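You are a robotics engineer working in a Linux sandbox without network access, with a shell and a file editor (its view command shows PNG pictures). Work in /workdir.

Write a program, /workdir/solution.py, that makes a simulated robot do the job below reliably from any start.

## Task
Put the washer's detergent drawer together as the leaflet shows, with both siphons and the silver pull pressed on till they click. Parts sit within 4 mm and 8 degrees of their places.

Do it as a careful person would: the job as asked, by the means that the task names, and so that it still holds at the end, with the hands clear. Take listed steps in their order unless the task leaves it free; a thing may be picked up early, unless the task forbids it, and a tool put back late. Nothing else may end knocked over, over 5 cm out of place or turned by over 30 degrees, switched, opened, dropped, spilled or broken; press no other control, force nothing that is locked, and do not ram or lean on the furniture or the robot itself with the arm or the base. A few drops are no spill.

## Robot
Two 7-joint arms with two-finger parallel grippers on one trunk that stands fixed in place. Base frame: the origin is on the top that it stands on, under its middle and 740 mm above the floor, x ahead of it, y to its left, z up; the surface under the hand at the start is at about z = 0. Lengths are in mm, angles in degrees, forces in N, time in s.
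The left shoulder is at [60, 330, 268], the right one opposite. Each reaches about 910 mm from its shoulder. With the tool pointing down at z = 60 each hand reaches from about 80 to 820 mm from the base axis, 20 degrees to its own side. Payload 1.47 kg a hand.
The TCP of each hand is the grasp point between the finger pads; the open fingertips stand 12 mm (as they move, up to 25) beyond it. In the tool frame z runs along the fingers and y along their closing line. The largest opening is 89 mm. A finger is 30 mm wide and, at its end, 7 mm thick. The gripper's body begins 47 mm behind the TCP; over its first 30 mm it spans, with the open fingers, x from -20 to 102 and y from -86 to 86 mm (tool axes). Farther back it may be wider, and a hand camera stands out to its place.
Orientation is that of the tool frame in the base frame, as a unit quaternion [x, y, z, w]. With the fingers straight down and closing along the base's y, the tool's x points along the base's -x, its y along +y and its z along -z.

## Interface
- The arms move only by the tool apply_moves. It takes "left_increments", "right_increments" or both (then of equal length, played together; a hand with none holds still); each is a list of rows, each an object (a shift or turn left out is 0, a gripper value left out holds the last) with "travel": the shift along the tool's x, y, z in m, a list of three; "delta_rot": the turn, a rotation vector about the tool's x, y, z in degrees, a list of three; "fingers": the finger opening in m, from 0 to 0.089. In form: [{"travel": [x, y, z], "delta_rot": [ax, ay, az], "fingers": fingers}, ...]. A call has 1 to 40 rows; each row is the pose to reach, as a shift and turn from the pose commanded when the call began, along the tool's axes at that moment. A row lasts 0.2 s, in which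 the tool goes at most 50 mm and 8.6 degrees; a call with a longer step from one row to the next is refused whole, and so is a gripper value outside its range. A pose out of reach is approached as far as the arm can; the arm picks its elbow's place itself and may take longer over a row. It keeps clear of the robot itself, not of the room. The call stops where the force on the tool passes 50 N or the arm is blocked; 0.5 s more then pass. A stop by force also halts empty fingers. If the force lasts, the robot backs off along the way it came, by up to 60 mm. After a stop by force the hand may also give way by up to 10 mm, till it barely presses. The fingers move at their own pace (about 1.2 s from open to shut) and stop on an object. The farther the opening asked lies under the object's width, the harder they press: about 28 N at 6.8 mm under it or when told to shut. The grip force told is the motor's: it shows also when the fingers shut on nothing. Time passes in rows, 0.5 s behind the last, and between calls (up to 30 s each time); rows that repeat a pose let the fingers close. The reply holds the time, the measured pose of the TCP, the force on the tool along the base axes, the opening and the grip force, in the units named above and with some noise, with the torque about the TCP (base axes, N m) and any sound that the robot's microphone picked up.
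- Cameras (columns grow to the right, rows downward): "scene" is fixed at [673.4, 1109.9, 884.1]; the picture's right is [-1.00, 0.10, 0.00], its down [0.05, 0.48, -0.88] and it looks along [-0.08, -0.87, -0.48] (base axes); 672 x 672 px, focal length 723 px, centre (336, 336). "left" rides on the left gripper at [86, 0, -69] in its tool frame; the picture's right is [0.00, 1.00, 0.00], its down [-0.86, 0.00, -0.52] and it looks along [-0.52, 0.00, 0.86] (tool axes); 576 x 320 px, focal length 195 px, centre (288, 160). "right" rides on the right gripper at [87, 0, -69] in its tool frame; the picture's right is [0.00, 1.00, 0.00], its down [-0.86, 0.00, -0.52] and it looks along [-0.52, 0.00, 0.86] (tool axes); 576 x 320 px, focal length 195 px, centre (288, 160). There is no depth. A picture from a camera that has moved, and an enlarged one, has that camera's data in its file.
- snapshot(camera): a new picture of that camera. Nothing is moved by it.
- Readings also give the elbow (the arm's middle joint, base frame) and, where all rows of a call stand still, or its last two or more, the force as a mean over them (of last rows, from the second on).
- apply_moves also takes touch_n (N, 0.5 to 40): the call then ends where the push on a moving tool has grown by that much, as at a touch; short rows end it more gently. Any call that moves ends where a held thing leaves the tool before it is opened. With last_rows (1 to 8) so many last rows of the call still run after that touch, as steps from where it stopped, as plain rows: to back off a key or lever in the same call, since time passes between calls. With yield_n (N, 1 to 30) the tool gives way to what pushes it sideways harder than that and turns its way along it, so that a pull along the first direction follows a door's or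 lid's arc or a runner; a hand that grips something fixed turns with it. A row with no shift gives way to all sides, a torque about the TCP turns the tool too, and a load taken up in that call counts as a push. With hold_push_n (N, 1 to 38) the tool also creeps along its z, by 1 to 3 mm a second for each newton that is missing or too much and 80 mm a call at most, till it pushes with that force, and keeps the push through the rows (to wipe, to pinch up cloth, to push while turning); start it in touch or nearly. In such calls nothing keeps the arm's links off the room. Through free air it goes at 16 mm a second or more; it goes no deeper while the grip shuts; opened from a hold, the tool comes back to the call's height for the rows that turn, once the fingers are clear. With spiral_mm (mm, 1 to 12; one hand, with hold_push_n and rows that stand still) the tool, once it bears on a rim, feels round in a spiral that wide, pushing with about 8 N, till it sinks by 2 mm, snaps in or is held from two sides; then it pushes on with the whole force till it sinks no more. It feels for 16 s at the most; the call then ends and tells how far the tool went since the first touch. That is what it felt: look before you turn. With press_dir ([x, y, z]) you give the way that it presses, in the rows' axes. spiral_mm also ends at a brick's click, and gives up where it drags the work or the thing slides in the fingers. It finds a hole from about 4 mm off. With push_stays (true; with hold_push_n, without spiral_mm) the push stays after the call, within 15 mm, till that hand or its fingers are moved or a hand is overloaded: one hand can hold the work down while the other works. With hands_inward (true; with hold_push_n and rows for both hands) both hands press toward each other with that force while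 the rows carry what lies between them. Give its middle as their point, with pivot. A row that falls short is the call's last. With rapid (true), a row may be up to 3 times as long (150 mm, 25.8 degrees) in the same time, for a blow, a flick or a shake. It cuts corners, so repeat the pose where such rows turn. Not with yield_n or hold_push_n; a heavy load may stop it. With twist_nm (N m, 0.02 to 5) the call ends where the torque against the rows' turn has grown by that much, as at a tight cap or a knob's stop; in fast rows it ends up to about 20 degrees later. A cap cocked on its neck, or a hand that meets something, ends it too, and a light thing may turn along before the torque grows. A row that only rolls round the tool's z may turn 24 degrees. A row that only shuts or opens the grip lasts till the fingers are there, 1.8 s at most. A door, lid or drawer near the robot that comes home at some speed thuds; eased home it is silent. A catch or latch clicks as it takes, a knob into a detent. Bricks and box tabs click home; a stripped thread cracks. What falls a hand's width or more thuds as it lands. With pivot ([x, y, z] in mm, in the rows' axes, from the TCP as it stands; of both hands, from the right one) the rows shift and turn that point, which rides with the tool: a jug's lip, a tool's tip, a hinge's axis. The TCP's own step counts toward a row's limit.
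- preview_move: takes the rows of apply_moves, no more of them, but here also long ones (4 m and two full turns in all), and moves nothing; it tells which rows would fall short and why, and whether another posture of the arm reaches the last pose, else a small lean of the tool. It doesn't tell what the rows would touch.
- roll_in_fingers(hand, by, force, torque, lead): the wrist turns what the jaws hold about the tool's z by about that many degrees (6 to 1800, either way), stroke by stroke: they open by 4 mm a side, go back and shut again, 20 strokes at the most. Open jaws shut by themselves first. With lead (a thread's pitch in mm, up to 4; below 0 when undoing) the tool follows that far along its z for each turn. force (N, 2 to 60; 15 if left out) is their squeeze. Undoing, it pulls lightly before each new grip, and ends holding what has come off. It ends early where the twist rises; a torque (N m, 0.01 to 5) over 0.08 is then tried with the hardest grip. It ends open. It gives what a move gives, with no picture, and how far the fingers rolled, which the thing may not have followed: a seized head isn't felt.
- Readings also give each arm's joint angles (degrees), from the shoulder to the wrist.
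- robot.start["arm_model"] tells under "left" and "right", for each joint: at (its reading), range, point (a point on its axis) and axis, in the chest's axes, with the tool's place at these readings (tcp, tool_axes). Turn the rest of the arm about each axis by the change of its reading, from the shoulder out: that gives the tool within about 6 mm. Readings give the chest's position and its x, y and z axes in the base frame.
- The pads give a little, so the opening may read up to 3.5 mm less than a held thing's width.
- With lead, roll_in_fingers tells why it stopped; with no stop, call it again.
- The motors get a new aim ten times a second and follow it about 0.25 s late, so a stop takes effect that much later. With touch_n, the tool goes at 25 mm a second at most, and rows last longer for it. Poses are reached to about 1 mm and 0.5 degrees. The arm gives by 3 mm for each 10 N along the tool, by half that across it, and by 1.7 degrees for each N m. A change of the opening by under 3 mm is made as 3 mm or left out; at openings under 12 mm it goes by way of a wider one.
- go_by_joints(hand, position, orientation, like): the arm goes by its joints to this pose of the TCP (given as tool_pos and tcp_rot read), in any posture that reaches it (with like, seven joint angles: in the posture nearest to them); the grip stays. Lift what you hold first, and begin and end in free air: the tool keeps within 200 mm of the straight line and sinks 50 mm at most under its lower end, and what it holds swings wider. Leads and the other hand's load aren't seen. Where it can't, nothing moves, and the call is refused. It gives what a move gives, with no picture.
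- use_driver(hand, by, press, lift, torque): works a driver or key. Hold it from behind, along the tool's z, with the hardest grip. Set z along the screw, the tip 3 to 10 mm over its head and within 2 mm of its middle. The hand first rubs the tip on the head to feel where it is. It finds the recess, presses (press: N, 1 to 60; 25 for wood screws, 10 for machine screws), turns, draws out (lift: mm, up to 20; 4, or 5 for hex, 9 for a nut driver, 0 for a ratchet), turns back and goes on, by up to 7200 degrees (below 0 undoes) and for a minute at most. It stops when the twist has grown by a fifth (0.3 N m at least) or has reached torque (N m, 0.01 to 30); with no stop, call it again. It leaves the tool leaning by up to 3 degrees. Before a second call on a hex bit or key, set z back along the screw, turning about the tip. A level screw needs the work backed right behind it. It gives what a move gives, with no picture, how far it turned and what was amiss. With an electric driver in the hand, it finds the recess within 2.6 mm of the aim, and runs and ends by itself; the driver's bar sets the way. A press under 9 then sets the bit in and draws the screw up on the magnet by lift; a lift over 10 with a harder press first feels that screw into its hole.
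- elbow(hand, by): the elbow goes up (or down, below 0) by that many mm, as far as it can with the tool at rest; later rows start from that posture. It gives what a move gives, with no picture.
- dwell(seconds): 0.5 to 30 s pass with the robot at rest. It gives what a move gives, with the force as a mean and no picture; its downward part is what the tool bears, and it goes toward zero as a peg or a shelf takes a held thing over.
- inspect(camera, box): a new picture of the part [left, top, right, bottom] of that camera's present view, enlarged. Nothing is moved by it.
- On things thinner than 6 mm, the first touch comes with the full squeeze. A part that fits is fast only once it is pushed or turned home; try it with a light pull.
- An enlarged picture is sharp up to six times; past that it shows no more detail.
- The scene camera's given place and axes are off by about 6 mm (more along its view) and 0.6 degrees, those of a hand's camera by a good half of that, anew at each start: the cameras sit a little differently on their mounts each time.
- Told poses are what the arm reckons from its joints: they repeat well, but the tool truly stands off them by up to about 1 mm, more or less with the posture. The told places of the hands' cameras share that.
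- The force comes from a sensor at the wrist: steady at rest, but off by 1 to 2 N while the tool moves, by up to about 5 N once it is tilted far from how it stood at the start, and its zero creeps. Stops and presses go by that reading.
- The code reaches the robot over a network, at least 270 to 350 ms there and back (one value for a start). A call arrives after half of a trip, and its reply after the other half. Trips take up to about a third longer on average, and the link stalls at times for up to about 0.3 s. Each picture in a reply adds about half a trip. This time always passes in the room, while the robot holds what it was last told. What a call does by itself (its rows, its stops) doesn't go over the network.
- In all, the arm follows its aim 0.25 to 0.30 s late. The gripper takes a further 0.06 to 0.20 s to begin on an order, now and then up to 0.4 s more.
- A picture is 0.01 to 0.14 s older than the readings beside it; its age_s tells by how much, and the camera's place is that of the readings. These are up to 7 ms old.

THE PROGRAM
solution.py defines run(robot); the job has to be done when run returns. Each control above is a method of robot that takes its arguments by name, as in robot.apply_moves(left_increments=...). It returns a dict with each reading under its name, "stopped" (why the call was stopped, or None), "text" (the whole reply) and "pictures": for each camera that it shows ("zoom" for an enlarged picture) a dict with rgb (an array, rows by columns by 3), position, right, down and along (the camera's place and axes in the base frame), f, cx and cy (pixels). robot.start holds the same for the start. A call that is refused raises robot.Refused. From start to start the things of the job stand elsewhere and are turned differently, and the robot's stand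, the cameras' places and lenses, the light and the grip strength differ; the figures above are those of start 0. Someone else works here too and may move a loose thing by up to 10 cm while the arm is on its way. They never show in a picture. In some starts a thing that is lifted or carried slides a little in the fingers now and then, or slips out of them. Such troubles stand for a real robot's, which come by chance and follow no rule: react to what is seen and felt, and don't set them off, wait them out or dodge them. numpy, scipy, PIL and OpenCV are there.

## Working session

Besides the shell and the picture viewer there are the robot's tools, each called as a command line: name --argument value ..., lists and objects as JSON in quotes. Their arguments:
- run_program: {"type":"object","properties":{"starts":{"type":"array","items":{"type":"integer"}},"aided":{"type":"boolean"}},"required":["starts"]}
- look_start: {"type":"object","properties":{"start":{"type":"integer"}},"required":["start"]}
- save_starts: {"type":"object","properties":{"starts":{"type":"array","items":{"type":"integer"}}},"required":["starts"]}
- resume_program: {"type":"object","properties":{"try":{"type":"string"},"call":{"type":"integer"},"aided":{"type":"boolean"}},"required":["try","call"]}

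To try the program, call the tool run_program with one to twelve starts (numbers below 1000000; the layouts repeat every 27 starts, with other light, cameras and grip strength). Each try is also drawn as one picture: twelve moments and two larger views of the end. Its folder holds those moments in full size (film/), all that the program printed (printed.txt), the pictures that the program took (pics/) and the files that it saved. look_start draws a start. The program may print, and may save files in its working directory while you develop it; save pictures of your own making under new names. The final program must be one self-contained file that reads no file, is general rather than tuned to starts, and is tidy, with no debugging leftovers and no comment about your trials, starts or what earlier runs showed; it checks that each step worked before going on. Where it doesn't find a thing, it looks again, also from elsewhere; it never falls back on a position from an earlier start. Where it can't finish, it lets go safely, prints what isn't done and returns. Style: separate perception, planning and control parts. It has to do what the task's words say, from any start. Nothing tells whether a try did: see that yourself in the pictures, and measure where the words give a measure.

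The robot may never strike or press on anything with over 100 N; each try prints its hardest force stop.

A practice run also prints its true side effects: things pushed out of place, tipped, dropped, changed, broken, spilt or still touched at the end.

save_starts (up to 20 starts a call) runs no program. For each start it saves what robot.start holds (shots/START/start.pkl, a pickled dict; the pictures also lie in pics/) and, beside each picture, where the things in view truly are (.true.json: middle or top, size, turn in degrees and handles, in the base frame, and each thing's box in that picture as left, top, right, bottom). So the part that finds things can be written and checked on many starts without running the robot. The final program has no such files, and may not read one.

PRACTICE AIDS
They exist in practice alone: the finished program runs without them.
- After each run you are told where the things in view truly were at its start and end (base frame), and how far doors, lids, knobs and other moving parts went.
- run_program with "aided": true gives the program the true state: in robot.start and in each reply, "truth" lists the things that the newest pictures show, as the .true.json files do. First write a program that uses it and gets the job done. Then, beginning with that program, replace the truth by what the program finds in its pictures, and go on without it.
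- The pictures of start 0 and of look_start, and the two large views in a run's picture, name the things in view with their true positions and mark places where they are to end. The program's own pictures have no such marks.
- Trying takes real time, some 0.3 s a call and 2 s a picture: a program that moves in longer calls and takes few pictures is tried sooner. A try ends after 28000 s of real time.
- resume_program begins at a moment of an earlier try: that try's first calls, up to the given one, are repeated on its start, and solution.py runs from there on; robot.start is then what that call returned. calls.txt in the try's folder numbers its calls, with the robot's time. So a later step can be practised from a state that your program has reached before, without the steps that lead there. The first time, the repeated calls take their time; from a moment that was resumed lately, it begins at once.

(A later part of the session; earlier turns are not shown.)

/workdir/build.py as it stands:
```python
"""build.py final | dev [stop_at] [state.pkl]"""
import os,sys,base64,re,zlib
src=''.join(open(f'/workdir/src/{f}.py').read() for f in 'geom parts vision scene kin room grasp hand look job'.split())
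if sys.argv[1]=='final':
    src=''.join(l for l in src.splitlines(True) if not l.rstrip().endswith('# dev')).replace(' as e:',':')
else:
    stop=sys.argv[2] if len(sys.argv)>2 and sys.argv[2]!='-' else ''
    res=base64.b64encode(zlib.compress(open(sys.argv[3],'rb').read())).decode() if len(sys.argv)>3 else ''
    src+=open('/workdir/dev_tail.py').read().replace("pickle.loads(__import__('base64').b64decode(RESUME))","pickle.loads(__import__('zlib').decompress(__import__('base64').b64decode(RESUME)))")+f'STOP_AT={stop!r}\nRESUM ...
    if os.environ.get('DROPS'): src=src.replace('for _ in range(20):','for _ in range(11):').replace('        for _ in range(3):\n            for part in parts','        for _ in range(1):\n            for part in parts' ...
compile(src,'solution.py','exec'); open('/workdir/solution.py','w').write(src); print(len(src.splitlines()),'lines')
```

```bash
cd /workdir && cat dev_tail.py show.sh seg.sh odd.sh; cat src/room.py src/kin.py src/scene.py
```

```text
# ---- development harness (never part of the final program)
import pickle, time, traceback, copy, os
np.set_printoptions(precision=2, suppress=True, linewidth=220)
DEV = dict(calls=0, truth={}, time=0, views=[], t0=time.time())
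TN = {'shell': 'detergent drawer shell', 'leaflet': 'detergent drawer leaflet', 'front panel': 'drawer front panel', 'silver pull': 'silver drawer pull'}
def _fmt(a):
    if isinstance(a, (float, np.floating)): return f'{a:.2f}'
    if isinstance(a, list): return '[' + ' '.join(_fmt(x) for x in a) + ']'
    return ' '.join(str(a).split())
_print = print
def log(*a):
    with open('log.txt', 'a') as f: _print(f"[{DEV['calls']} v{len(DEV['views']) - 1} {DEV['time']:.0f}s]", *map(_fmt, a), file=f)
def print(*a):
    log('PRINT', *a); DEV['prints'] = DEV.get('prints', 0) + 1
    if DROPS and not any(w in str(a[0]) for w in ('LOST', 'TRUE', 'Traceback', 'Stopped', 'together')): return
    _print(f"[{DEV['calls']}]", *[str(x)[:600 if 'Traceback' not in str(x) else 3000][-700:] for x in a])
def verdict():
    T = DEV['truth']; s = T.get('detergent drawer shell')
    if not s: return
    sc = Scene(); R = turn(Z, s['yaw']); sc.shell.pose = pose(s['centre'] - R @ sc.shell.shape.middle, R); out = []
    for p in sc.parts:
        p.pose = p.base.pose @ pose(p.seat); t = T.get(TN.get(p.name, p.name))
        if t:
            d = np.linalg.norm(p.middle - t['centre']); y = abs((t['yaw'] - s['yaw'] + 180 / p.twins) % (360 / p.twins) - 180 / p.twins) * (p.twins < 3)
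            out.append((d, max(y, t['tilt']), p.name))
    print('TRUE worst', f"{max(out)[0]:.1f} mm {max(out)[2]}, {max(o[1] for o in out):.0f} deg; off:", [o[2] for o in out if o[0] > 3.5 or o[1] > 7], f'real {time.time() - DEV["t0"]:.0f}s')
def truth(t, at):
    tr = DEV['truth'].get(TN.get(t.name, t.name))
    if not tr or at is None: return ''
    d = apply(at, t.shape.middle) - tr['centre']
    return f"|T d={np.round(d, 1)} tilt {angle(at[:3, 2], Z):.0f}/{tr['tilt']:.0f} dyaw {(yaw_of(at) - tr['yaw'] + 180 / t.twins) % (360 / t.twins) - 180 / t.twins:.1f}"
def describe(tr):
    g, a, b = tr.grip, tr.taking, tr.leaving
    if not b: return f"{tr.reach.hand.name} PASS cost {tr.cost:.1f} grip {g.cost:.1f} w{g.width:.0f} pick tilt {angle(a.tool[:3, 2], -Z):.0f} open {a.opening} c{a.cost:.1f} skims {g.skims}"
    return (f"{tr.reach.hand.name} to seat cost {tr.cost:.1f} grip {g.cost:.1f} w{g.width:.0f} pick tilt {angle(a.tool[:3, 2], -Z):.0f} camup {a.tool[2, 0] > 0} open {a.opening} c{a.cost:.1f}"
            f" | place tilt {angle(b.tool[:3, 2], -Z):.0f} open {b.opening} drop {b.drop} c{b.cost:.1f}")
class Spy:
    def __init__(s, robot): s._r = robot; s.start = robot.start; s.Refused = robot.Refused; s._see(robot.start)
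    def _see(s, r):
        DEV['time'] = r.get('time', DEV['time'])
        for t in r.get('truth') or []: 
            o = DEV['truth'].get(t['name']); DEV['truth'][t['name']] = t
            if o and ('leaflet' in t['name'] or 'board' in t['name'] or 'shell' in t['name']) and np.linalg.norm(np.subtract(o['centre'], t['centre'])) > 3.5: log('SHIFT', t['name'], o['centre'], t['centre'])
    def __getattr__(s, name):
        def call(**k):
            r = getattr(s._r, name)(**k); s._see(r); DEV['calls'] += 1
            if r.get('stopped') and ('touch_n' not in k or 'changed by as much' not in r['stopped']) and 'spiral_mm' not in k: log('STOPPED', name, r['stopped'])
            tr = DEV['truth'].get('detergent drawer leaflet')
            if tr and 'job' in DEV and 'left_joint angles' in r:
                lf = DEV['job'].scene.leaflet; R = turn(Z, tr['yaw']); inv = inverse(pose(tr['centre'] - R @ lf.shape.middle, R))
                for h in DEV['job'].arms.hands:
                    q = np.array(r[h.name + '_joint angles']); d = lf.shape.distance(apply(inv, h.arm.housing(q))).min()
                    if d < DEV.get('near', 15) - 1: DEV['near'] = d; log('NEAR LEAFLET', name, h.name, d, q)
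            for key in r:
                if ('sound' in key or 'heard' in key) and r[key]: log('SOUND', key, r[key])
            return r
        return call
_view_init = View.__init__
def _logged_init(s, picture, hand):
    _view_init(s, picture, hand)
    z = {k: v for k, v in picture.items() if k != 'rgb'}
    z.update(png=cv2.imencode('.png', picture['rgb'])[1], hand=hand.name, tool=hand.tool, width=hand.width, mount=hand.mount, white=hand.white, call=DEV['calls'], truth=dict(DEV['truth']),
             poses={t.name: t.pose for t in DEV['job'].scene.known()} if 'job' in DEV else {})
    s.index = len(DEV['views']); DEV['views'].append(z)
View.__init__ = _logged_init
def checkpoint(job, tag):
    state = dict(calls=DEV['calls'], things={t.name: (t.pose, getattr(t, 'fitted', False)) for t in job.scene.known()}, start=DEV['start'],
                 hands={h.name: (h.mount, h.white, h.home, h.tool, h.joints, h.width) for h in job.arms.hands})
    pickle.dump(state, open(f'state_{DEV["calls"]}.pkl', 'wb')); log('CHECKPOINT', tag, f'real {time.time() - DEV["t0"]:.0f}s')
_job_init, _fit_part, _prepare, _run = Job.__init__, Job.fit_part, Job.prepare, run
def _init(s, robot): _job_init(s, robot); DEV['job'] = s
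def _fit(s, part):
    if part.fitted: return
    if STOP_AT and STOP_AT in part.name: raise Setback('dev stop')
    if DROPS and part.name in DEV.setdefault('lost', []): return
    checkpoint(s, part.name)
    try: _fit_part(s, part)
    except Setback:
        if not DROPS: raise
        DEV['lost'].append(part.name); print('LOST', part.name, DEV['truth'].get(TN.get(part.name, part.name), {}).get('centre'))
        if s.arms.loaded(): s.withdraw()
def _resume(s):
    st = DEV['state']
    for t in (s.scene.leaflet, *s.scene.boards, s.scene.shell, *s.scene.parts):
        if t.name in st['things']: t.pose, t.fitted = st['things'][t.name]; t.clicked = t.fitted and t.clicks
    for h in s.arms.hands: h.mount, h.white, h.home, h.tool, h.joints, h.width = st['hands'][h.name]
    DEV['calls'] = st['calls']
Job.__init__, Job.fit_part = _init, _fit
_swing, _settle = Hand.swing, Hand.settle
def _due(h, *phases):
    if not DROPS or not h.part or h.part.name in DEV.setdefault('dropped', set()) or not any(d in h.part.name for d in DROPS.split(',')): return False
    return DEV.setdefault('phase', {}).setdefault(h.part.name, DEV['rng'].choice(['lift', 'swing', 'swing', 'swing', 'over', 'near'])) in phases
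def _drop(h):
    p = h.part; DEV['dropped'].add(p.name); h.set_fingers(h.width + 12); h.rise(20); h.set_fingers(0)
    log('DROP', p.name, DEV['phase'][p.name], apply(inverse(DEV['job'].scene.shell.pose), p.middle)); raise Setback('dev drop')
def _sw(h, posture, splits=3):
    if _due(h, 'lift'): _drop(h)
    if _due(h, 'swing'): _swing(h, h.joints + DEV['rng'].uniform(0.1, 0.95) * (posture - h.joints)); _drop(h)
    _swing(h, posture, splits)
def _se(h, *a):
    if _due(h, 'over'): _drop(h)
    _settle(h, *a)
    if _due(h, 'near'): _drop(h)
Hand.swing, Hand.settle = _sw, _se
def run(robot):
    DEV['rng'] = np.random.default_rng(int(abs(robot.start['left_tool_pos'][0]) * 10) + SEED)
    spy = Spy(robot)
    if RESUME:
        DEV['state'] = pickle.loads(__import__('base64').b64decode(RESUME)); spy.start = DEV['state']['start']; Job.prepare = _resume
    DEV['start'] = {k: v for k, v in spy.start.items() if k not in ('text', 'truth', 'pictures')}
    DEV['start']['pictures'] = {n: dict(p, rgb=np.zeros(p['rgb'].shape, bool)[..., :1].astype(np.uint8)) for n, p in spy.start['pictures'].items() if n != 'scene'}
    try: _run(spy)
    except Exception: print(traceback.format_exc())
    verdict(); log('END', f'real {time.time() - DEV["t0"]:.0f}s')
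    pickle.dump((DEV['views'], DEV['truth']), open('log.pkl', 'wb'))
#!/bin/bash
# show.sh run [grep -v pattern] [width]
grep -vE "${2:-recheck}" runs/$1/log.txt | cut -c1-${3:-230}
#!/bin/bash
# seg.sh run from to name [n]
awk -F'[][ ]' -v a=$2 -v b=$3 '$2>=a && $2<=b' runs/$1/log.txt | grep -E "$4|plan|STOPPED|SHIFT|down|shut|held|skim|lead|\] in |touch|SOUND" | grep -vE "recheck|MOVED" | sed -E 's/ \[[0-9. -]+\] \|T/ |T/; s/ +/ /g' | cut -c1-${6:-150} | head -${5:-30}
#!/bin/bash
for r in runs/$1*; do echo "== $r"; grep -E "${2:-PRINT|SPIRAL|MOVED|STOPPED|SHIFT|NEAR|off posture|CHECK .* False|FINAL .* False|plan .* to \[|SOUND.*[^p]$}" $r/log.txt | cut -c1-${3:-170}; done


TRAVEL_HEIGHT = 84  # over every part, wherever it may have been put


class Terrain:
    """A height map of things, which are thereby solid down to the table, and copies of it widened by margins."""
    MARGINS = (0, 1, 2, 3, 5, 8, 12, 18, 26)
    CORNER, SIZE = np.array([-150, -800]), np.array([1200, 1600])

    def __init__(self, things):
        top = np.zeros(self.SIZE, np.float32)
        for thing in things:
            for solid in thing.shape.solids:
                self._draw(top, solid, thing.pose)
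        self.maps = {0: top}
        for inner, outer in zip(self.MARGINS, self.MARGINS[1:]):
            disc = cv2.getStructuringElement(cv2.MORPH_ELLIPSE, (2 * (outer - inner) + 1,) * 2)
            self.maps[outer] = cv2.dilate(self.maps[inner], disc)

    def _draw(self, top, solid, at):
        cells = self._cells(apply(at, solid.skin(400.0)))
        low, high = np.maximum(np.min(cells, axis=1) - 2, 0), np.minimum(np.max(cells, axis=1) + 3, self.SIZE)
        x, y = np.ogrid[low[0]:high[0], low[1]:high[1]]
        normals, offsets = solid.planes()
        normals = normals @ at[:3, :3].T
        above, below = np.inf, -np.inf
        for normal, offset in zip(normals, offsets + normals @ at[:3, 3]):
            room = offset - normal[0] * (x + self.CORNER[0]) - normal[1] * (y + self.CORNER[1])
            if normal[2] >= 0:
                above = np.minimum(above, room / (normal[2] + 1e-9))
            else:
                below = np.maximum(below, room / normal[2])
        patch = top[low[0]:high[0], low[1]:high[1]]
        np.maximum(patch, np.where(above > below, above, 0), out=patch)

    def _cells(self, points):
        return tuple(np.clip((points[..., k] - self.CORNER[k] + 0.5).astype(int), 0, self.SIZE[k] - 1) for k in (0, 1))

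    def height(self, points, margin=0):
        return self.maps[margin][self._cells(points)]

    def headroom(self, points, margin=0):
        """The least height of the points over what lies within the margin around them."""
        return (points[..., 2] - self.height(points, margin)).min(axis=-1)

    def leeway(self, points):
        """The widest margin that the points keep sideways, or 0 if they touch something."""
        cells, kept = self._cells(points), 0
        for margin in self.MARGINS[1:6]:
            if (points[:, 2] - self.maps[margin][cells]).min() < 1.5:
                break
            kept = margin
        return kept


class Reach:
    """Where one arm can go among the things, the robot's columns and mast, and the other arm in a given posture."""
    UNDERSIDE = unit([v for v in itertools.product((-1, 0, 1), (-1, 0, 1), (-1, 0)) if any(v)])

    def __init__(self, hand, terrain, beside):
        self.hand, self.arm, self.terrain, other = hand, hand.arm, terrain, hand.other.arm
        # Till the tall leaflet has been found, the shoulder's housing is kept turned away from the table.
        self.least_turn = -180 if terrain.maps[0].max() > 200 else 20
        columns = [np.r_[arm.shoulder[:2], z] for arm in (self.arm, other) for z in (30, 110, 190, 270)]
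        columns += [(-20, 0, z) for z in range(30, 700, 80)]
        tool, balls = other.forward(beside)
        self.balls = np.vstack([columns, balls, apply(tool, [CAMERA[:3, 3], 10 * Z])])
        self.radii = np.r_[np.full(len(columns), 70), Arm.BALL_RADII, 45, 60]

    def clearance(self, postures):
        """How far the links of each posture keep from the things and from the rest of the robot."""
        balls, housing = self.arm.forward(postures)[1], self.arm.housing(postures)
        margins = Terrain.MARGINS[::-1]
        shoulder = np.select([self.terrain.headroom(housing, m) > 3 for m in margins], [2 * m - 10 for m in margins], -10)
        underside = Arm.BALL_RADII[:9, None, None] * self.UNDERSIDE
        underside[:2, :, 2] *= 0.75  # the upper arm is wider than it is thick
        gaps = np.linalg.norm(balls[:, :, None] - self.balls, axis=-1) - Arm.BALL_RADII[:, None] - self.radii
        gaps[:, :5, :4] = np.inf
        links = self.terrain.headroom(balls[:, :9, None] + underside, 18).min(axis=1)
        return np.min([shoulder, links, gaps.min(axis=(1, 2))], axis=0)

    def off_robot(self, points):
        return (np.linalg.norm(points[..., None, :] - self.balls, axis=-1) > self.radii + 5).all()

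    def posture(self, tool, near=None):
        """The best free posture for a tool pose, and its cost: with the elbow up, or else close to `near`."""
        q = self.arm.inverse(tool, 10.0 if near is None else 4.0)
        q = q[(q[:, 0] > self.least_turn) & (np.abs(q[:, 2]) < 95) & (q[:, 3] > 12) & (q[:, 3] < 160)]
        if not len(q) or not self.off_robot(apply(tool, hand_skin(FULL_OPENING)[::12])):
            return None, np.inf
        if near is None:
            balls = self.arm.forward(q)[1]
            line, elbow = unit(balls[:, 7] - self.arm.shoulder), balls[:, 2] - self.arm.shoulder
            side = unit(cross(Z, line))
            swivel = np.degrees(np.arctan2((elbow * side).sum(1), (elbow * cross(line, side)).sum(1)))
            cost = (swivel / 20) ** 2 + (q[:, 2] / 90) ** 2 + (q[:, 4] / 110) ** 2 + np.abs(q - self.hand.joints).sum(axis=1) / 300
            cost += np.clip([np.abs(q[:, 6]) - 140, 35 - q[:, 3], 30 - q[:, 5]], 0, None).sum(axis=0) / 12
        else:
            cost = np.abs(q - near).max(axis=1) / 20
        best = np.argsort(cost)[:30]
        room = self.clearance(q[best])
        cost = np.where((room > 8) & (cost[best] < 5), cost[best] + (near is None) * _ramp(room, 40, 0) * 3, np.inf)
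        return (q[best[cost.argmin()]], cost.min()) if np.isfinite(cost.min()) else (None, np.inf)

    def sweep_clear(self, start, end, skin):
        """Whether the arm, and the points that ride with its tool, pass high and free from one posture to another."""
        path = np.linspace(start, end, int(np.abs(end - start).max() / 2) + 2)
        tools, room = self.arm.forward(path)[0], self.clearance(path)
        points = skin @ tools[:, :3, :3].transpose(0, 2, 1) + tools[:, None, :3, 3]
        return (points[..., 2].min() > TRAVEL_HEIGHT and (self.terrain.headroom(points, 26) > 22).all()
                and (room > min(5, room[0] - 2)).all() and self.off_robot(points[1:, ::8]))

    def route(self, goal, posture, skin, origin=None):
        """The lowest free way to a tool pose, if any: a pose to rise to, and the postures from there to above the goal."""
        here, joints = origin or (self.hand.tool, self.hand.joints)
        for vias in ([], [self.hand.home]):
            for level in TRAVEL_HEIGHT + np.array([3, 12, 25, 50, 90, 140, 200, 260]):
                risen, over = (shifted(t, max(0, level - apply(t, skin)[:, 2].min()) * Z) for t in (here, goal))
                start, strain = self.posture(risen, joints) if risen[2, 3] > here[2, 3] else (joints, 0)
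                end, stretch = self.posture(over, posture)
                stops = [start] + vias + [end]
                if np.isfinite(strain + stretch) and all(self.sweep_clear(a, b, skin) for a, b in zip(stops, stops[1:])):
                    return risen, stops[1:]
        return None


def tool_down(heading, pitch=0.0):
    """The tool pointing down with its camera facing `heading`; a pitch tips the fingers the way that it faces."""
    return turn(Z, heading) @ turn(Y, 180 - pitch)


def plan_view(reach, target, distance, earlier, skin, hiding, variety):
    """A tool pose and posture that show the target from another side than the earlier camera poses did.

    With a `variety` over 0 the camera is to be turned differently as well; below 0 the wrist is spared.
    """
    here, options = reach.hand.tool @ CAMERA, []
    for heading, pitch in itertools.product(range(0, 360, 30), (-30, -15, 0, 15, 30)):
        rot = tool_down(heading, pitch) @ CAMERA[:3, :3]
        for across, down, extra in itertools.product((-0.6, 0, 0.6), (-0.35, 0), (0, 60, 140)):
            sight = rot @ unit([across, down, 1])
            if sight[2] > -0.66:
                continue
            fresh = min([np.linalg.norm(sight - unit(target - c[:3, 3])) + max(variety, 0) * np.linalg.norm(rot - c[:3, :3])
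                         for c in earlier], default=-sight[2])
            score = min(fresh, 0.8 + 3 * max(variety, 0)) + min(variety, 0) * np.linalg.norm(rot - here[:3, :3])
            options.append((score - extra / 250 - abs(pitch) / 400, pose(target - (distance + extra) * sight, rot)))
    for _, camera in sorted(options, key=lambda option: -option[0]):
        tool = camera @ inverse(CAMERA)
        points = apply(tool, skin)
        if points[:, 2].min() > TRAVEL_HEIGHT + 3 and reach.terrain.headroom(points, 26) > 30 and not hiding(camera[:3, 3]):
            posture, cost = reach.posture(tool)
            if cost < 4:
                yield tool, posture


# ======================================================================================================================
# Planning
# ======================================================================================================================
def _spin(axis, angles):
    """Rotation matrices about the y (1) or z (2) axis for an array of angles in radians."""
    i, j = (axis + 1) % 3, (axis + 2) % 3
    out = np.zeros(np.shape(angles) + (3, 3))
    out[..., axis, axis] = 1
    out[..., i, i] = out[..., j, j] = np.cos(angles)
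    out[..., j, i] = np.sin(angles)
    out[..., i, j] = -out[..., j, i]
    return out


class Arm:
    """Kinematics of one arm, whose joints turn about z, y, z, y, z, y, z when it stands straight up."""
    BALL_RADII = np.array([80, 80, 85, 65, 62, 60, 60, 68, 60, 52, 58, 58])

    def __init__(self, model, chest):
        points, axes = np.array(model["point"] + [model["tcp"]]), unit(model["axis"])
        tool = np.array(model["tool_axes"]).T
        for j, reading in enumerate(model["at"]):
            undo = turn(axes[j], -reading)
            points[j + 1:] = (points[j + 1:] - points[j]) @ undo.T + points[j]
            axes[j + 1:], tool = axes[j + 1:] @ undo.T, undo @ tool
        self.signs, self.tool = np.round(axes.sum(axis=1)), np.round(tool)
        self.shoulder = points[0] + chest
        self.upper, self.fore, self.hand = points[3] - points[0], points[4] - points[3], points[7] - points[4]
        self.limits = np.array(model["range"]).T

    def forward(self, postures):
        """Tool poses and the centres of the balls that wrap the links, for an array of postures."""
        q = np.radians(postures) * self.signs
        r3 = _spin(2, q[..., 0]) @ _spin(1, q[..., 1]) @ _spin(2, q[..., 2])
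        r4 = r3 @ _spin(1, q[..., 3])
        r6 = r4 @ _spin(2, q[..., 4]) @ _spin(1, q[..., 5])
        elbow = self.shoulder + r3 @ self.upper
        wrist = elbow + r4 @ self.fore
        tools = np.tile(np.eye(4), q.shape[:-1] + (1, 1))
        tools[..., :3, :3], tools[..., :3, 3] = r6 @ _spin(2, q[..., 6]) @ self.tool, wrist + r6 @ self.hand
        balls = [self.shoulder + (elbow - self.shoulder) * s for s in (0.3, 0.65, 1)]
        balls += [wrist - r4[..., 2] * back for back in (280, 210, 140, 70, 0)]
        balls += [tools[..., :3, 3] - tools[..., :3, 2] * back for back in (260, 205, 140, 85)]
        return tools, np.stack(balls, axis=-2)

    def stops(self, start, end):
        """Postures on the way from one to another, so close together that the robot takes the direct way between them."""
        path = np.linspace(start, end, 21)
        tcp = self.forward(path)[0][:, :3, 3]
        bow = np.linalg.norm(tcp - np.linspace(tcp[0], tcp[-1], 21), axis=1).max()
        if bow < 110 and tcp[:, 2].min() > tcp[[0, -1], 2].min() - 30 and np.abs(end - start).max() < 160:
            return [end]
        # With the upper arm upright two joints are in line, and the posture that the robot picks is uncertain.
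        middle = path[max(range(6, 15), key=lambda k: min(abs(path[k, 1]), 15) - abs(k - 10))]
        return self.stops(start, middle) + self.stops(middle, end)

    def housing(self, postures):
        """Points on the shoulder's housing, which stands out to the inner side."""
        q = np.radians(postures) * self.signs
        ring = _spin(1, np.radians(np.arange(0, 360, 30))) @ (47 * X)
        points = np.vstack([ring + (0, y * self.signs[0], z) for y in (45, 70, 90, 110, 128) for z in (0, 60, 120)])
        return self.shoulder + points @ (_spin(2, q[..., 0]) @ _spin(1, q[..., 1])).swapaxes(-1, -2)

    def inverse(self, tool, spare=6.0):
        """All postures (sampled over the last joint) that reach a tool pose and keep `spare` off the joints' ends."""
        q7 = np.radians(np.arange(-174, 175, 3.0))
        r6 = tool[:3, :3] @ self.tool.T @ _spin(2, -q7)
        wrist = tool[:3, 3] - self.shoulder - r6 @ self.hand
        a, b = np.linalg.norm(self.upper), np.linalg.norm(self.fore)
        found = []
        with np.errstate(invalid="ignore"):
            bend = np.arccos(((wrist ** 2).sum(1) - a * a - b * b) / (2 * a * b))
            q4 = bend + np.arctan2(*self.upper[::2]) - np.arctan2(*self.fore[::2])
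            w4 = _spin(1, -q4) @ self.upper + self.fore
            w6 = np.einsum("nji,nj->ni", r6, wrist)
            for branch, flip in itertools.product((-1, 1), repeat=2):
                q6 = branch * np.arccos(w4[:, 2] / np.hypot(w6[:, 0], w6[:, 2])) - np.arctan2(w6[:, 0], w6[:, 2])
                u = np.einsum("nij,nj->ni", _spin(1, q6), w6)
                q5 = np.arctan2(0, w4[:, 0]) - np.arctan2(u[:, 1], u[:, 0])
                r3 = r6 @ _spin(1, -q6) @ _spin(2, -q5) @ _spin(1, -q4)
                q1 = np.arctan2(flip * r3[:, 1, 2], flip * r3[:, 0, 2])
                q3 = np.arctan2(flip * r3[:, 2, 1], -flip * r3[:, 2, 0])
                found.append(np.c_[q1, flip * np.arccos(r3[:, 2, 2]), q3, q4, q5, q6, q7])
            q = (np.degrees(np.vstack(found)) * self.signs + 180) % 360 - 180
            return q[((q > self.limits[0] + spare) & (q < self.limits[1] - spare)).all(axis=1)]


class Scene:
    """What is known of where the things are."""

    def __init__(self):
        self.shell, (self.leaflet, *self.boards), self.parts = drawer()

    def known(self, *but):
        """The things that have been found and aren't in a hand."""
        things = self.leaflet, *self.boards, self.shell, *(part for part in self.parts if not part.held)
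        return [thing for thing in things if thing.pose is not None and thing not in but]

    def put(self, thing, at):
        """Notes a thing's pose; what is fitted to it goes along, and so does what lies on a board that was moved."""
        moved = thing in self.boards and thing.pose is not None and gap(thing.pose, at)[0] > 15
        for part in (part for part in self.known() if part in self.parts):
            local = moved and apply(inverse(thing.pose), part.middle)
            if (part.fitted and part.base is thing) or (moved and (np.abs(local) < thing.shape.high)[:2].all()):
                self.put(part, at @ inverse(thing.pose) @ part.pose)
        thing.pose = at


def refit(shape, guess, view, play, others, axes=np.eye(3), reach=2):
    """A pose that is known to within `reach` as one more picture corrects it, and its support."""
    reaches = [r for r in (6, 6, 4, 3, 2, 2, 1.4, 1, 0.7, 0.5, 0.4) if r <= reach]
    at = fit(shape, guess, [view], play, reaches, others, axes, trust=30)
    return at, support(shape, at, [view], others, 0.4)[0]


def fit_held(part, view, hold, others):
    """How the part sits in the fingers, where it can have sunk or, if that doesn't fit, slid and swung; with its support."""
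    tool = view.tool
    pads, guess, down = tool @ pose((0, 0, fingertip(10) - 6)), tool @ inverse(hold), -unit(tool[2, :3] * (1, 0, 1))
    sinkings = [(pose(by * down), (1, 1, 1, 0.7, 1.2, 0.7), by / 150) for by in (0, 3, 6, 9)]
    slidings = [(pose((x, 0, z), turn(Y, swing)), (3, 1, 3, 0.7, 5, 0.7), 0.12 + np.linalg.norm([x, z, swing / 2]) / 200)
                for x, z, swing in itertools.product((0, -4, 4, -9, 9), (0, -4, 4, 9), (0, -10, 10))]
    results = []
    for changes in (sinkings, slidings):
        for change, play, doubt in changes:
            at, share = refit(part.shape, pads @ change @ inverse(pads) @ guess, view, play, others, tool[:3, :3])
            results.append((share - doubt, inverse(at) @ tool, share))
        _, hold, share = max(results, key=lambda result: result[0])
        if share > 0.55:
            break
    return hold, share


def _in_sight(view, points, others):
    seen = view.shows(points)
    for other in others:
        seen &= ~other.shape.pierced(apply(inverse(other.pose), view.camera[:3, 3]), apply(inverse(other.pose), points))
    return seen


def _ribs(flap, at, view, others):
    """How plainly three ribs show near a flap's top."""
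    heights, face = np.arange(42.5, 51.5, 0.25), 2.2 * np.sign(apply(inverse(at), view.camera[:3, 3])[1])
    points = apply(at, [(x, face, z) for z in heights for x in range(-9, 10, 3)])
    tones = _sample(view.tones, view.project(points).reshape(len(heights), -1, 2)).mean(axis=(1, 2))
    waves = (np.gradient(tones) * np.exp(2j * np.pi * heights / 3)).reshape(3, -1).sum(axis=1)
    return 12 * max((waves * np.exp(-1j * np.angle(waves.sum()))).real.min(), 0) * _in_sight(view, points, others).all()


def _rim(cup, at, view, others):
    """How much brighter than its inside the cup's rim shows, beyond what the rounded edges of its bottom do."""
    around = turn(Z, np.arange(0, 360, 10)[:, None]) @ X
    square = around / np.abs(around).max(axis=1, keepdims=True)
    rim, inside = (apply(at, square * (29 - inset, 23.5 - inset, 0) + cup.high[2] * Z) for inset in (0, 4))
    seen = _in_sight(view, rim, others) & (unit(view.camera[:3, 3] - rim) @ at[:3, 2] > 0.3)
    rim, inside = _sample(view.tones, view.project(np.stack([rim, inside]))).mean(axis=2)
    return 5 * ((rim - inside - 0.22) * seen).mean()


def _hooks(panel, at, view, others):
    """How many more of the panel's edges the picture bears out than it would by chance."""
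    share, count = support(panel, at, [view], others)
    return (share - 0.3) * count / 15


def right_way_round(part, at, views, others):
    """Of the poses that share a part's outline, the one that shows its mark best; and whether that is beyond doubt."""
    plainness, pivot, axis, spins = {"ribs": (_ribs, part.shape.middle, Y, [180]), "hooks": (_hooks, -7 * Y, Z, [180]),
                                     "rim": (_rim, part.shape.middle, X, [90, 180, 270])}[part.mark]
    guesses = [at @ pose(pivot, turn(axis, spin)) @ pose(-pivot) for spin in spins]
    ways = [at] + [fit(part.shape, guess, views, LOOSE, (1, 0.7, 0.5), others) for guess in guesses]
    scores = np.array([sum(plainness(part.shape, way, view, others) for view in views) + 0.3 * way[2, 2] for way in ways])
    log("mark", part.name, scores)  # dev
    return ways[scores.argmax()], (scores > scores.max() - 1).sum() == 1
```

```bash
cd /workdir && ls runs | tail -30 && ls runs/019_start24 | head -40 && sed -n 725,733p runs/019_start24/calls.txt | cut -c1-200 && grep -n CHECKPOINT runs/019_start24/log.txt; df -h /workdir | tail -1
```

```text
013_start17
013_start2
013_start20
014_start1
014_start3
015_start1
016_start1
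016_start3
017_start0
017_start13
017_start17
017_start2
017_start20
017_start25
017_start6
017_start9
018_start13
018_start17
018_start19
018_start20
018_start24
018_start6
018_start8
018_start9
019_start10
019_start11
019_start24
019_start4
019_start5
019_start7
calls.txt
film
film.png
log.pkl
log.txt
pics
printed.txt
solution.py
state_114.pkl
state_190.pkl
state_259.pkl
state_332.pkl
state_378.pkl
state_432.pkl
state_507.pkl
state_54.pkl
state_598.pkl
state_729.pkl
725 1303.3 s go_by_joints
726 1306.3 s go_by_joints
727 1306.7 s inspect
728 1308.9 s snapshot
729 1309.4 s snapshot
730 1313.9 s go_by_joints
731 1317.8 s go_by_joints
732 1318.1 s inspect
733 1321.5 s go_by_joints
23:[54 v21 124s] CHECKPOINT pink siphon real 274s
74:[114 v43 249s] CHECKPOINT blue siphon real 465s
134:[190 v64 387s] CHECKPOINT release catch real 686s
186:[259 v90 498s] CHECKPOINT orange flap real 868s
238:[332 v116 616s] CHECKPOINT teal flap real 1073s
270:[378 v135 683s] CHECKPOINT dark sieve real 1183s
314:[432 v155 774s] CHECKPOINT slotted cover real 1336s
358:[507 v180 894s] CHECKPOINT gel cup real 1528s
414:[598 v208 1060s] CHECKPOINT front panel real 1800s
482:[729 v252 1306s] CHECKPOINT silver pull real 2218s
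/dev/vda        252G  6.1G   76G   8% /
```

```bash
cd /workdir && cat src/parts.py
```

```text
# ======================================================================================================================
# The things of the job
# ======================================================================================================================
SIDES = (-1, 1)
BOARD_TOP = 8
TABLE_MIDDLE = np.array([450, 0, 0])


def _both(low, high):
    return (low, high), (-low, -high)


def _tube(outer, inner, zs, bevel):
    """The four walls of a rectangular tube, given by its outer and inner half sizes."""
    return ([Box((-outer[0], outer[0]), ys, zs, bevel) for ys in _both(inner[1], outer[1])]
            + [Box(xs, (-inner[1], inner[1]), zs, bevel) for xs in _both(inner[0], outer[0])])


def _shell():
    """Its frame: x across the lanes, y from the front wall to the posts, z up from its underside."""
    solids = _tube((85, 115), (82, 112), (0, 40), 0.3) + [Box((-82, 82), (-112, 112), (0, 4))]
    solids += [Box((x, x + 3), (-112, 112), (3, 40)) for x in (-18, 35)]
    for y, walls in ((70, (-82, -22)), (2, (-82, -22)), (-25, (38, 78))):
        solids += [Box((x, x + 4), (y + s * 2.6, y + s * 5.6), (3, 38), 0.5) for x in walls for s in SIDES]
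    solids += [Box((-15, 35), (y - 1.5, y + 1.5), (27, 40), 0.5) for y in (-102.8, -13.2)]
    solids += [Box((x, x + 4), (-101.3, -14.7), (3, 33)) for x in (-15, 31)]
    solids += [Box((-70, -30), (y - 1.5, y + 1.5), (3, 12), 0.5) for y in (-85.3, -30.7)]
    for x, y, r in ((10, 78, 5), (60, 55, 7)):
        solids += [Rod(x, y, r, (8, 35), 1.5), Rod(x, y, r + 3.5, (3, 8))]
    return Shape(solids + [Box((3, 17), (23, 27), (3, 32), 0.8)], pale=True)


def _board(half_width, rails):
    """A wooden board with rails, each given as middle, half length, half thickness and top."""
    return Shape([Box((-half_width, half_width), (-130, 130), (0, BOARD_TOP))]
                 + [Box((x - a, x + a), (y - b, y + b), (BOARD_TOP, top)) for x, y, a, b, top in rails], 6.0)


def _leaflet():
    sheet = Box((-210, 210), (0, 3), (0, 301), at=pose((0, -98, 4), turn(X, -30)))
    return Shape([sheet, Box((-210, 210), (-95, 96), (0, 2))], 8.0)


def _siphon(radius):
    return Shape([Rod(0, 0, radius, (0, 38), 0.2), Rod(0, 0, radius + 1.8, (38, 48), 1.2)], 2.0)


def _flap(half_width):
    return Shape([Box((-half_width, half_width), (-1.9, 1.9), (0, 53.6), 0.8)], 2.5)


def _sieve():
    frame = [Box(xs, (-1.9, 1.9), (0, 53.6), 0.6) for xs in _both(24, 31)]
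    frame += [Box((-25, 25), (-1.9, 1.9), zs, 0.6) for zs in ((0, 4.5), (38, 53.6))]
    return Shape(frame + [Box((-25, 25), (-0.5, 0.5), (4, 39))], 2.5)


def _catch():
    return Shape(_tube((10.6, 5.75), (7.6, 2.75), (0, 36), 0.3) + [Box((-13, 13), (-8, 8), (36, 48), 1.4)], 2.0)


def _cup():
    return Shape(_tube((30.5, 25), (27.5, 22), (4, 48), (1, 1, 4.3)) + [Box((-30.5, 30.5), (-25, 25), (0, 9), 4.3)])


def _cover():
    return Shape([Box((-24.3, 24.3), (-42.5, 42.5), (0, 4)), Box((-3, 3), (-16, 16), (4, 22), 1.0)], 2.5)


def _panel():
    """Its back face lies in y = 0, with the hooks behind it."""
    solids = [Box((-95, 95), (-14, 0), (0, 58), 1.0)]
    solids += [Box(xs, (-14, 0), (55, 70), 1.0) for xs in _both(50.2, 95)]
    for xs in _both(61, 81):
        solids += [Box(xs, (0, 7.7), (40, 45), 0.5), Box(xs, (4.2, 7.7), (20, 41), 0.5)]
    return Shape(solids, pale=True)


def _pull():
    """A channel that opens downward, with its lip toward -y."""
    legs = [Box((-49, 49), ys, (0, 12)) for ys in _both(7.8, 10.8)]
    return Shape(legs + [Box((-49, 49), (-10.8, 10.8), (10, 22), 1.5), Box((-40, 40), (-20.8, -9), (17, 22), 1.5)], 2.5)


@dataclass(eq=False)
class Pinch:
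    """Two opposite faces to hold a part by: a spot midway between them, their normal and their distance."""
    spot: tuple
    axis: np.ndarray
    width: float
    cost: float = 0.0
    depths: tuple = (2, 4, 6)  # how far the fingertips may go past the spot


@dataclass(eq=False)
class Thing:
    name: str
    shape: Shape
    colour: str
    rests: tuple = (np.eye(3),)  # the ways that it can lie, the handiest first
    twins: int = 1  # it looks the same at so many turns about its z
    pose: np.ndarray = None

    @property
    def middle(self):
        return apply(self.pose, self.shape.middle)

    def eased(self, at):
        """The rotation of a pose, eased into the nearest way that the thing can lie."""
        spins = np.linspace(0, 360, self.twins if self.twins < 3 else 120, endpoint=False)
        ups = [at[:3, :3] @ turn(Z, spin) @ rest[2] for rest in self.rests for spin in spins]
        up = max(ups, key=lambda v: v[2])
        return turn(unit(cross(up, Z)), angle(up, Z)) @ at[:3, :3]


@dataclass(eq=False)
class Part(Thing):
    pinches: list = field(default_factory=list)
    board: Thing = None  # on or near which it is laid out
    base: Thing = None  # what it is fitted to
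    seat: tuple = (0, 0, 0)  # in the frame of its base
    lead_in: float = 0.0  # how far over its seat it begins to engage
    guided: float = 12.0  # how far over its seat it can no longer miss it
    stand_off: tuple = (0, 0, 0)  # where it passes beside its seat on the way down to there
    crown: tuple = None  # where to press it, if not on the middle of its top
    clicks: bool = False
    mark: str = None  # the detail that tells which way round it is, where its outline doesn't
    tried: list = field(default_factory=list)  # the tool poses at which it was to be taken so far
    held: bool = False
    stuck: bool = False
    clicked: bool = False
    fitted: bool = False

    def misfit(self, at=None):
        """How far it is, or would be at a pose, from its seat: aside, above, and in its turn."""
        local = inverse(self.base.pose) @ (self.pose if at is None else at)
        x, y, z = apply(local, self.shape.middle) - self.shape.middle - self.seat
        spins = [0, 180][:self.twins] if self.twins < 3 else [yaw_of(local)]
        return np.hypot(x, y), z, min(gap(local, pose(rot=turn(Z, spin)))[1] for spin in spins)

    def seated(self):
        aside, above, by = self.misfit()
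        return aside < 2.5 and abs(above) < 2.8 and by < 5

    def engaged(self, at=None):
        aside, above, by = self.misfit(at)
        return aside < 4 and -4 < above < max(self.lead_in - 2, 6) and by < 10


def drawer():
    """The shell, the things that stand around it, and the parts in the order of the leaflet."""
    up, lying, over = np.eye(3), turn(X, 90), turn(X, 180)

    def siphon(colour, radius, seat):
        pinches = [Pinch((0, 0, 42), X, 2 * radius + 3.6, 0, (3, 5, 7))]
        pinches += [Pinch((0, 0, z), X, 2 * radius, 2, (3, 5, 7)) for z in (21, 9)] + [Pinch((0, 0, 24), Z, 48, 6)]
        return Part(f"{colour} siphon", _siphon(radius), colour, (up, turn(X, 87), over), 24,
                    pinches=pinches, seat=seat, lead_in=27, guided=20, clicks=True)

    def flap(name, colour, shape, seat):
        half = shape.high[0]
        pinches = [Pinch((0, 0, 46), Y, 3.8), Pinch((0, 0, 26.8), Z, 53.6, 6, (0, 3, 6))]
        pinches += [Pinch((s * (half - 8), 0, z), Y, 3.8, 4) for s in SIDES for z in (46, 8)]
        pinches += [Pinch((0, 0, z), X, 2 * half, cost, (0, 3, 6)) for z, cost in ((45, 5), (27, 6), (9, 7))]
        return Part(name, shape, colour, (up, lying, turn(Y, 90)), 2, pinches=pinches, seat=seat, lead_in=36,
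                    mark="ribs")

    catch_pinches = [Pinch((x, 0, 42), Y, 16, abs(x) / 4) for x in (0, -8, 8)]
    catch_pinches += [Pinch((0, y, 42), X, 26, 1 + abs(y) / 2) for y in (0, -4, 4)]
    catch_pinches += [Pinch((0, 0, z), axis, width, 5) for z in (20, 8) for axis, width in ((X, 21.2), (Y, 11.5))]
    catch_pinches += [Pinch((x, 0, 24), Z, 48, 7) for x in (0, -6, 6)]
    cup_pinches = [Pinch((0, 0, z), axis, width, cost + 4 * (z < 40)) for z in (40, 12)
                   for axis, width, cost in ((Y, 50, 0), (X, 61, 1))]
    cup_pinches += [Pinch((0, s * 23.5, 41), Y, 3, 3) for s in SIDES] + [Pinch((s * 29, 0, 41), X, 3, 4) for s in SIDES]
    panel_pinches = [Pinch((x, -7, 50), Y, 14, abs(x) / 12) for x in (0, -25, 25)]
    panel_pinches += [Pinch((s * 72.6, -7, 64), X, 44.8, 7, (-4, -2, 0, 3)) for s in SIDES]
    panel_pinches += [Pinch((x, -7, 29), Z, 58, 6 + abs(x) / 12) for x in (0, -25, 25)]
    panel_pinches += [Pinch((s * 72, -7, 35), Z, 70, 12) for s in SIDES]
    pull_pinches = [Pinch((0, -5, 19.5), Y, 31.6, 0, (6, 9, 12)), Pinch((0, -17.5, 19.5), X, 80, 12, (1, 2.5, 4))]
    for x in (0, -32, 32):
        pull_pinches += [Pinch((x, y, 11), Z, 22, cost + abs(x) / 32) for y, cost in ((-6, 1), (7, 3))]
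        pull_pinches += [Pinch((x, 0, 5), Y, 21.6, 2 + abs(x) / 32)]
    parts = [
        siphon("pink", 10.8, (60, 55, 8)),
        siphon("blue", 8.8, (10, 78, 8)),
        Part("release catch", _catch(), "green", (up, turn(X, 87), turn(Y, 86), over), 2, seat=(10, 25, 4), lead_in=28,
             pinches=catch_pinches),
        flap("orange flap", "orange", _flap(21), (60, -25, 4)),
        flap("teal flap", "teal", _flap(31), (-50, 2, 4)),
        flap("dark sieve", "dark", _sieve(), (-50, 70, 4)),
        Part("slotted cover", _cover(), "yellow", (up, turn(Y, 25), turn(Y, 138)), 2, seat=(10, -58, 33),
             lead_in=7, guided=3,
             pinches=[Pinch((0, 0, 16), X, 6), Pinch((0, 0, 13), Y, 32, 4), Pinch((0, 0, 2), X, 48.6, 8),
                      *(Pinch((x, 0, 2), Y, 85, 9) for x in (0, -15, 15))]),
        Part("gel cup", _cup(), "purple", (up, lying, turn(Y, 90), over), 2, seat=(-50, -58, 4), lead_in=36,
             pinches=cup_pinches, mark="rim"),
        Part("front panel", _panel(), "white", (up, lying, turn(X, -90)), seat=(0, -114.9, 1), lead_in=20, stand_off=(0, -3.5, 0),
             crown=(0, -7, 58), pinches=panel_pinches, mark="hooks"),
        Part("silver pull", _pull(), "silver", (up, turn(X, -90), turn(X, 55), over), seat=(0, -7, 48), lead_in=22,
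             guided=6, pinches=pull_pinches, clicks=True)]
    insert_rails = [(-50, -85 + s * 4.5, 15, 2, 22) for s in SIDES] + [(50, y, 25, 3, 16) for y in (50, 100)]
    panel_rails = [(x, -75 + s * 4.5, 20, 2, 22) for x in (-50, 50) for s in SIDES]
    panel_rails += [(0, y, 50, 2.5, 22) for y in (85, 105)]
    around = [Thing("leaflet", _leaflet(), "white"), Thing("insert board", _board(100, insert_rails), "wood"),
              Thing("panel board", _board(105, panel_rails), "wood")]
    shell = Thing("shell", _shell(), "white")
    for part in parts:
        part.board = around[2 if part.colour in ("teal", "dark", "white", "silver") else 1]
        part.base = parts[-2] if part is parts[-1] else shell
    return shell, around, parts


CAMERA = pose((86, 0, -69), np.c_[Y, (-0.857, 0, -0.516), (-0.516, 0, 0.857)])
FULL_OPENING = 89.0
NARROW = 14  # the opening at which the fingers hide least


def fingertip(width):
    """How far the fingertips stand beyond the tool point at this opening."""
    return 24.6 - 55 + np.sqrt(55 ** 2 - (width / 2 - 9.5) ** 2)


def finger_solids(width):
    half, tip, solids = width / 2, fingertip(width), []
    for x, y0, y1, z0, z1 in ((15, 0, 7, 0, 39), (7.5, 6, 12, 9, 40), (13, 2, 17, 39, 54), (13, -4, 45, 54, 82)):
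        solids += [Box((-x, x), ys, (tip - z1, tip - z0)) for ys in _both(half + y0, half + y1)]
    return solids


def finger_links(width):
    """What else of the gripper shows in its own camera."""
    half, tip = width / 2, fingertip(width)
    links = [Box((-11, 11), ys, (max(tip - 70, -50), tip - 45)) for ys in _both(half - 4, half + 36)]
    return links + [Box((10, 31), (-55, 55), (-50, -45))]


@functools.cache
def gripper_shape(width):
    return Shape(finger_solids(width)[:6] + finger_links(width))


def hand_solids(width):
    """The gripper, its camera and the wrist, in the tool frame."""
    return finger_solids(width) + [
        Box((-23, 31), (-55, 55), (-150, -45)), Box((-62, -23), (-21, 21), (-129, -76)),
        Box((69, 116), (-19, 19), (-104, -60)), Box((31, 90), (-15, 15), (-128, -84)), Rod(0, 0, 48, (-260, -140))]


@functools.cache
def hand_shape(width):
    return Shape(hand_solids(width))


@functools.cache
def hand_skin(width, tips_only=False):
    solids = hand_solids(width)
    return np.vstack([solid.skin(4.0 if k < 4 else 10.0) for k, solid in enumerate(solids[:4] if tips_only else solids)])
```

```bash
cd /workdir && python build.py dev - runs/019_start24/state_729.pkl
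```

```text
2440 lines
```

resume_program --try "019_start24" --call 729 --aided true

```text
start 24: the program ran to its end; ended at 1740 s after 201 calls; force stops 0; side effects: none; picture: runs/020_start24/film.png
truly, at the start (base frame, mm): detergent drawer shell middle [540.0, -59.0, 20.0], turned 89.0 degrees; teal flap middle [618.0, -266.0, 35.0], turned 92.0 degrees; dark sieve middle [621.0, -366.0, 35.0], turned 92.0 degrees; orange flap middle [613.0, 140.0, 35.0], turned 90.0 degrees; gel cup middle [443.0, 139.0, 32.0], turned 90.0 degrees; slotted cover middle [452.0, 239.0, 27.0], turned 90.0 degrees; release catch middle [657.0, 155.0, 32.0], turned -90.0 degrees; drawer front panel middle [666.0, -259.0, 43.0], turned -94.0 degrees; blue siphon middle [564.0, 212.0, 18.0], turned 72.0 degrees; pink siphon middle [642.0, 237.0, 20.0], turned -60.0 degrees; silver drawer pull middle [540.0, -445.0, 10.0], turned 3.0 degrees; detergent drawer leaflet middle [203.0, -21.0, 133.0], turned 77.0 degrees; panel board middle [545.0, -319.0, 11.0], turned 92.0 degrees; insert board middle [528.0, 190.0, 11.0], turned 90.0 degrees
truly, at the end (base frame, mm): detergent drawer shell middle [539.0, -58.0, 20.0], turned 89.0 degrees; teal flap middle [536.0, -108.0, 31.0], turned 89.0 degrees; dark sieve middle [468.0, -107.0, 31.0], turned 89.0 degrees; orange flap middle [564.0, 1.0, 31.0], turned -91.0 degrees; gel cup middle [596.0, -109.0, 28.0], turned 91.0 degrees; slotted cover middle [597.0, -49.0, 44.0], turned 89.0 degrees; release catch middle [514.0, -48.0, 28.0], turned -90.0 degrees; drawer front panel middle [658.0, -60.0, 36.0], turned 89.0 degrees; blue siphon middle [461.0, -47.0, 32.0], turned 0.0 degrees; pink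 siphon middle [485.0, 3.0, 32.0], turned -123.0 degrees; silver drawer pull middle [667.0, -61.0, 60.0], turned 89.0 degrees; detergent drawer leaflet middle [203.0, -21.0, 133.0], turned 77.0 degrees; panel board middle [546.0, -319.0, 11.0], turned 92.0 degrees
[930] The drawer is put together.
[930] TRUE worst 1.4 mm silver pull, 180 deg; off: ['gel cup'] real 1330s
```

```bash
cd /workdir && ./show.sh 020_start24 "recheck" 220 | head -120
```

```text
[729 v1 1309s] CHECKPOINT silver pull real 907s
[736 v3 1327s] NEAR LEAFLET go_by_joints right 12.61 [ 15.5 44.6 -38.9 76.7 15.7 95.6 -23.6]
[737 v4 1327s] find silver pull 38 0.79 [2.45 2.41 2.40 2.38] |T d=[1. 0.5 1.4] tilt 53/55 dyaw -0.8
[743 v6 1344s] DRAG [-18.04 -29.99 0. ] [-0.22 0.05 0.59 0.23 0.11 -0.33] [-0.7 1.5 0.2]
[744 v6 1349s] dragged [15.58 28.95 29.69 -0.11 0.46 -0.45] [-0.2 4.6 6.2]
[758 v9 1370s] find silver pull 38 0.28 [0.99 0.98 0.96 0.94] |T d=[-28.9 -48.8 15.2] tilt 101/55 dyaw -177.9
[764 v12 1383s] find silver pull 170 0.23 [0.87 0.85 0.84 0.82] |T d=[-24.8 3.5 26.9] tilt 17/55 dyaw 0.7
[770 v15 1393s] find silver pull 38 0.40 [1.18 1.11 1.11 1.05] |T d=[-20. -50.7 5.2] tilt 57/55 dyaw -5.1
[792 v25 1430s] find silver pull 280 0.35 [1.06 1.01 1.01 1.00] |T d=[-111. 66.8 2.3] tilt 8/55 dyaw -94.1
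[799 v28 1447s] find silver pull 38 0.43 [1.51 1.38 1.37 1.33] |T d=[-92.8 54.6 -0.2] tilt 2/55 dyaw -95.1
[835 v43 1517s] find silver pull 550 0.57 [2.01 2.01 2.01 2.01] |T d=[-0.2 -0.6 1.8] tilt 58/55 dyaw 0.1
[842 v46 1542s] find silver pull 38 0.81 [2.38 2.37 2.37 2.37] |T d=[ 0.6 -0.5 1.1] tilt 56/55 dyaw -0.2
[844 v48 1542s] plan left PASS cost 26.7 grip 11.3 w22 pick tilt 35 open 38 c4.8 skims False
[850 v49 1588s] glance silver pull 0.63 [-1.6 -0.01 -0.16 -0.04 0.12 0.34] |T d=[-0.9 -0.5 1. ] tilt 56/55 dyaw 0.1
[851 v49 1590s] settled 1 [0.01 0.18 0.04]
[852 v49 1594s] down [-0.18 -0.21 0.27 -0.18 -0.24 0.33]
[853 v49 1595s] shut 22.10 [-0.1 0.3 0. ]
[855 v50 1598s] held 0.76 22.10 [-0.38 0.27 0.47 0.06 -0.1 -0.11] |T d=[-1.6 -0.1 -0.8] tilt 56/56 dyaw -0.2
[855 v50 1598s] meeting [482.61 27.23 146.89] [ 0.04 -0.71 -0.71] [ 0.04 0.71 -0.71] 31.60 0.00 11.78
[858 v51 1603s] held 0.86 22.10 [-1.1 0.36 2.6 0.05 -0.56 0.17] |T d=[-2.2 -1.8 -1.4] tilt 45/45 dyaw -0.9
[862 v52 1610s] glance silver pull 0.50 [-0.13 -0.63 3.02 -0.41 -1.52 -0.46] |T d=[-2.5 -2.4 1.7] tilt 45/45 dyaw -1.3
[864 v52 1614s] over [-0.21 -0.42 0.3 -0.45 -0.14 0.2 ] [-1. 0.9 0.3]
[865 v52 1616s] shut 31.90 [-1.5 1.4 0.5]
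[868 v53 1621s] held 0.71 31.90 [-4.79 -0.43 2.95 -0.02 0.7 -0.31] |T d=[ 2.3 0.2 -0.4] tilt 45/45 dyaw -0.7
[872 v54 1629s] held 0.78 31.90 [-0.33 0.44 0.35 0.05 0.52 0.02] |T d=[-0.4 1.6 -0. ] tilt 1/1 dyaw 0.2
[873 v55 1629s] follow shell 0.64 [-0.17 0.46 -0.05 0. -0. -0.11] |T d=[0.4 0.1 0.5] tilt 0/0 dyaw -0.1
[873 v55 1629s] follow front panel 0.73 [ 0.71 -0.07 0.03 -0. 0.01 0.21] |T d=[ 1.3 -0. 0.5] tilt 1/2 dyaw 0.1
[876 v55 1636s] settled 3 [0.26 0.39 0.33]
[877 v56 1636s] held 0.75 31.90 [ 0.09 -0.39 -0.17 -0.13 0.67 -0.53] |T d=[ 0.6 0.7 -0.4] tilt 1/0 dyaw 0.7
[878 v57 1636s] follow shell 0.69 [ 0.31 -0.17 -0.01 -0.01 -0. 0.16] |T d=[ 0.7 -0.1 0.5] tilt 0/0 dyaw 0.1
[878 v57 1636s] follow front panel 0.56 [-0.16 0.16 0.01 -0.01 0. -0.04] |T d=[1.4 0.3 0.5] tilt 1/2 dyaw 0.2
[883 v57 1647s] settled 5 [0.24 0.21 0.19]
[884 v57 1650s] lead 16.40 False [-0.8 1.3 -0.3] [ -0.86 -0.05 -16.4 -0.05 0.12 -0.19]
[885 v57 1654s] in 0.80 True [-1.7 1.6 1. ] [ 0.04 -0.65 -0.8 -0.05 0.12 -0.19]
[890 v58 1661s] glance silver pull 0.83 [-0.14 -0.47 3.31 0.01 0.24 -0.32] |T d=[ 0.6 -0.3 3.1] tilt 1/2 dyaw -0.1
[891 v58 1664s] settled 1 [0.16 0.26 0.57]
[892 v58 1668s] touch 1.53 [-1. 1.4 0.6]
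[893 v58 1669s] press 1.13 [-1.5 1.3 4.1]
[894 v58 1671s] press 1.23 [-2.9 1.3 6.8]
[895 v58 1672s] SOUND heard snap
[895 v58 1672s] press 0.23 [-3.9 0.6 8.9]
[897 v59 1674s] follow shell 0.72 [ 0.54 0.13 0.08 -0.01 -0. -0.11] |T d=[0.2 0.1 0.5] tilt 0/0 dyaw -0.1
[897 v59 1674s] follow front panel 0.70 [-0.3 -0.07 0.05 -0. -0. -0.07] |T d=[0.7 0.1 0.6] tilt 1/1 dyaw 0.0
[898 v60 1674s] glance silver pull 0.83 [-0.05 -0.69 2.97 0.1 -0.42 0.05] |T d=[0.8 0.3 3.4] tilt 1/1 dyaw 0.1
[898 v60 1674s] CHECK silver pull False [0.73 3.00 0.44]
[905 v63 1683s] find silver pull 38 0.72 [2.33 2.33 2.32 2.32] |T d=[0.6 0.4 1.1] tilt 4/1 dyaw -0.2
[914 v68 1703s] find shell 130 0.73 [2.11 2.08 1.16 0.94] |T d=[ 0.2 -0.3 0.8] tilt 0/0 dyaw -0.0
[929 v74 1732s] find shell 20 0.67 [1.85 1.84 1.10 0.55] |T d=[ 0.3 -0.3 0.6] tilt 0/0 dyaw 0.0
[929 v74 1732s] FINAL pink siphon True 0.69 [0.94 0.04 2.44]
[929 v74 1732s] FINAL blue siphon True 0.66 [0.16 0.04 0.50]
[929 v74 1732s] FINAL release catch True 0.67 [0.97 0.09 1.28]
[929 v74 1732s] FINAL orange flap True 0.75 [0.23 -0.63 0.62]
[929 v74 1732s] FINAL teal flap True 0.75 [1.39 -0.84 1.66]
[929 v74 1732s] FINAL dark sieve True 0.74 [0.25 -0.23 1.14]
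[929 v74 1732s] FINAL slotted cover True 0.59 [0.91 0.57 0.66]
[929 v74 1732s] FINAL gel cup True 0.55 [0.23 -0.01 1.85]
[929 v74 1732s] FINAL front panel True 0.62 [1.13 0.43 1.12]
[929 v74 1732s] FINAL silver pull True 0.79 [0.90 -0.64 2.47]
[930 v74 1739s] PRINT The drawer is put together.
[930 v74 1739s] PRINT TRUE worst 1.4 mm silver pull, 180 deg; off: [gel cup] real 1330s
[930 v74 1739s] END real 1330s
```

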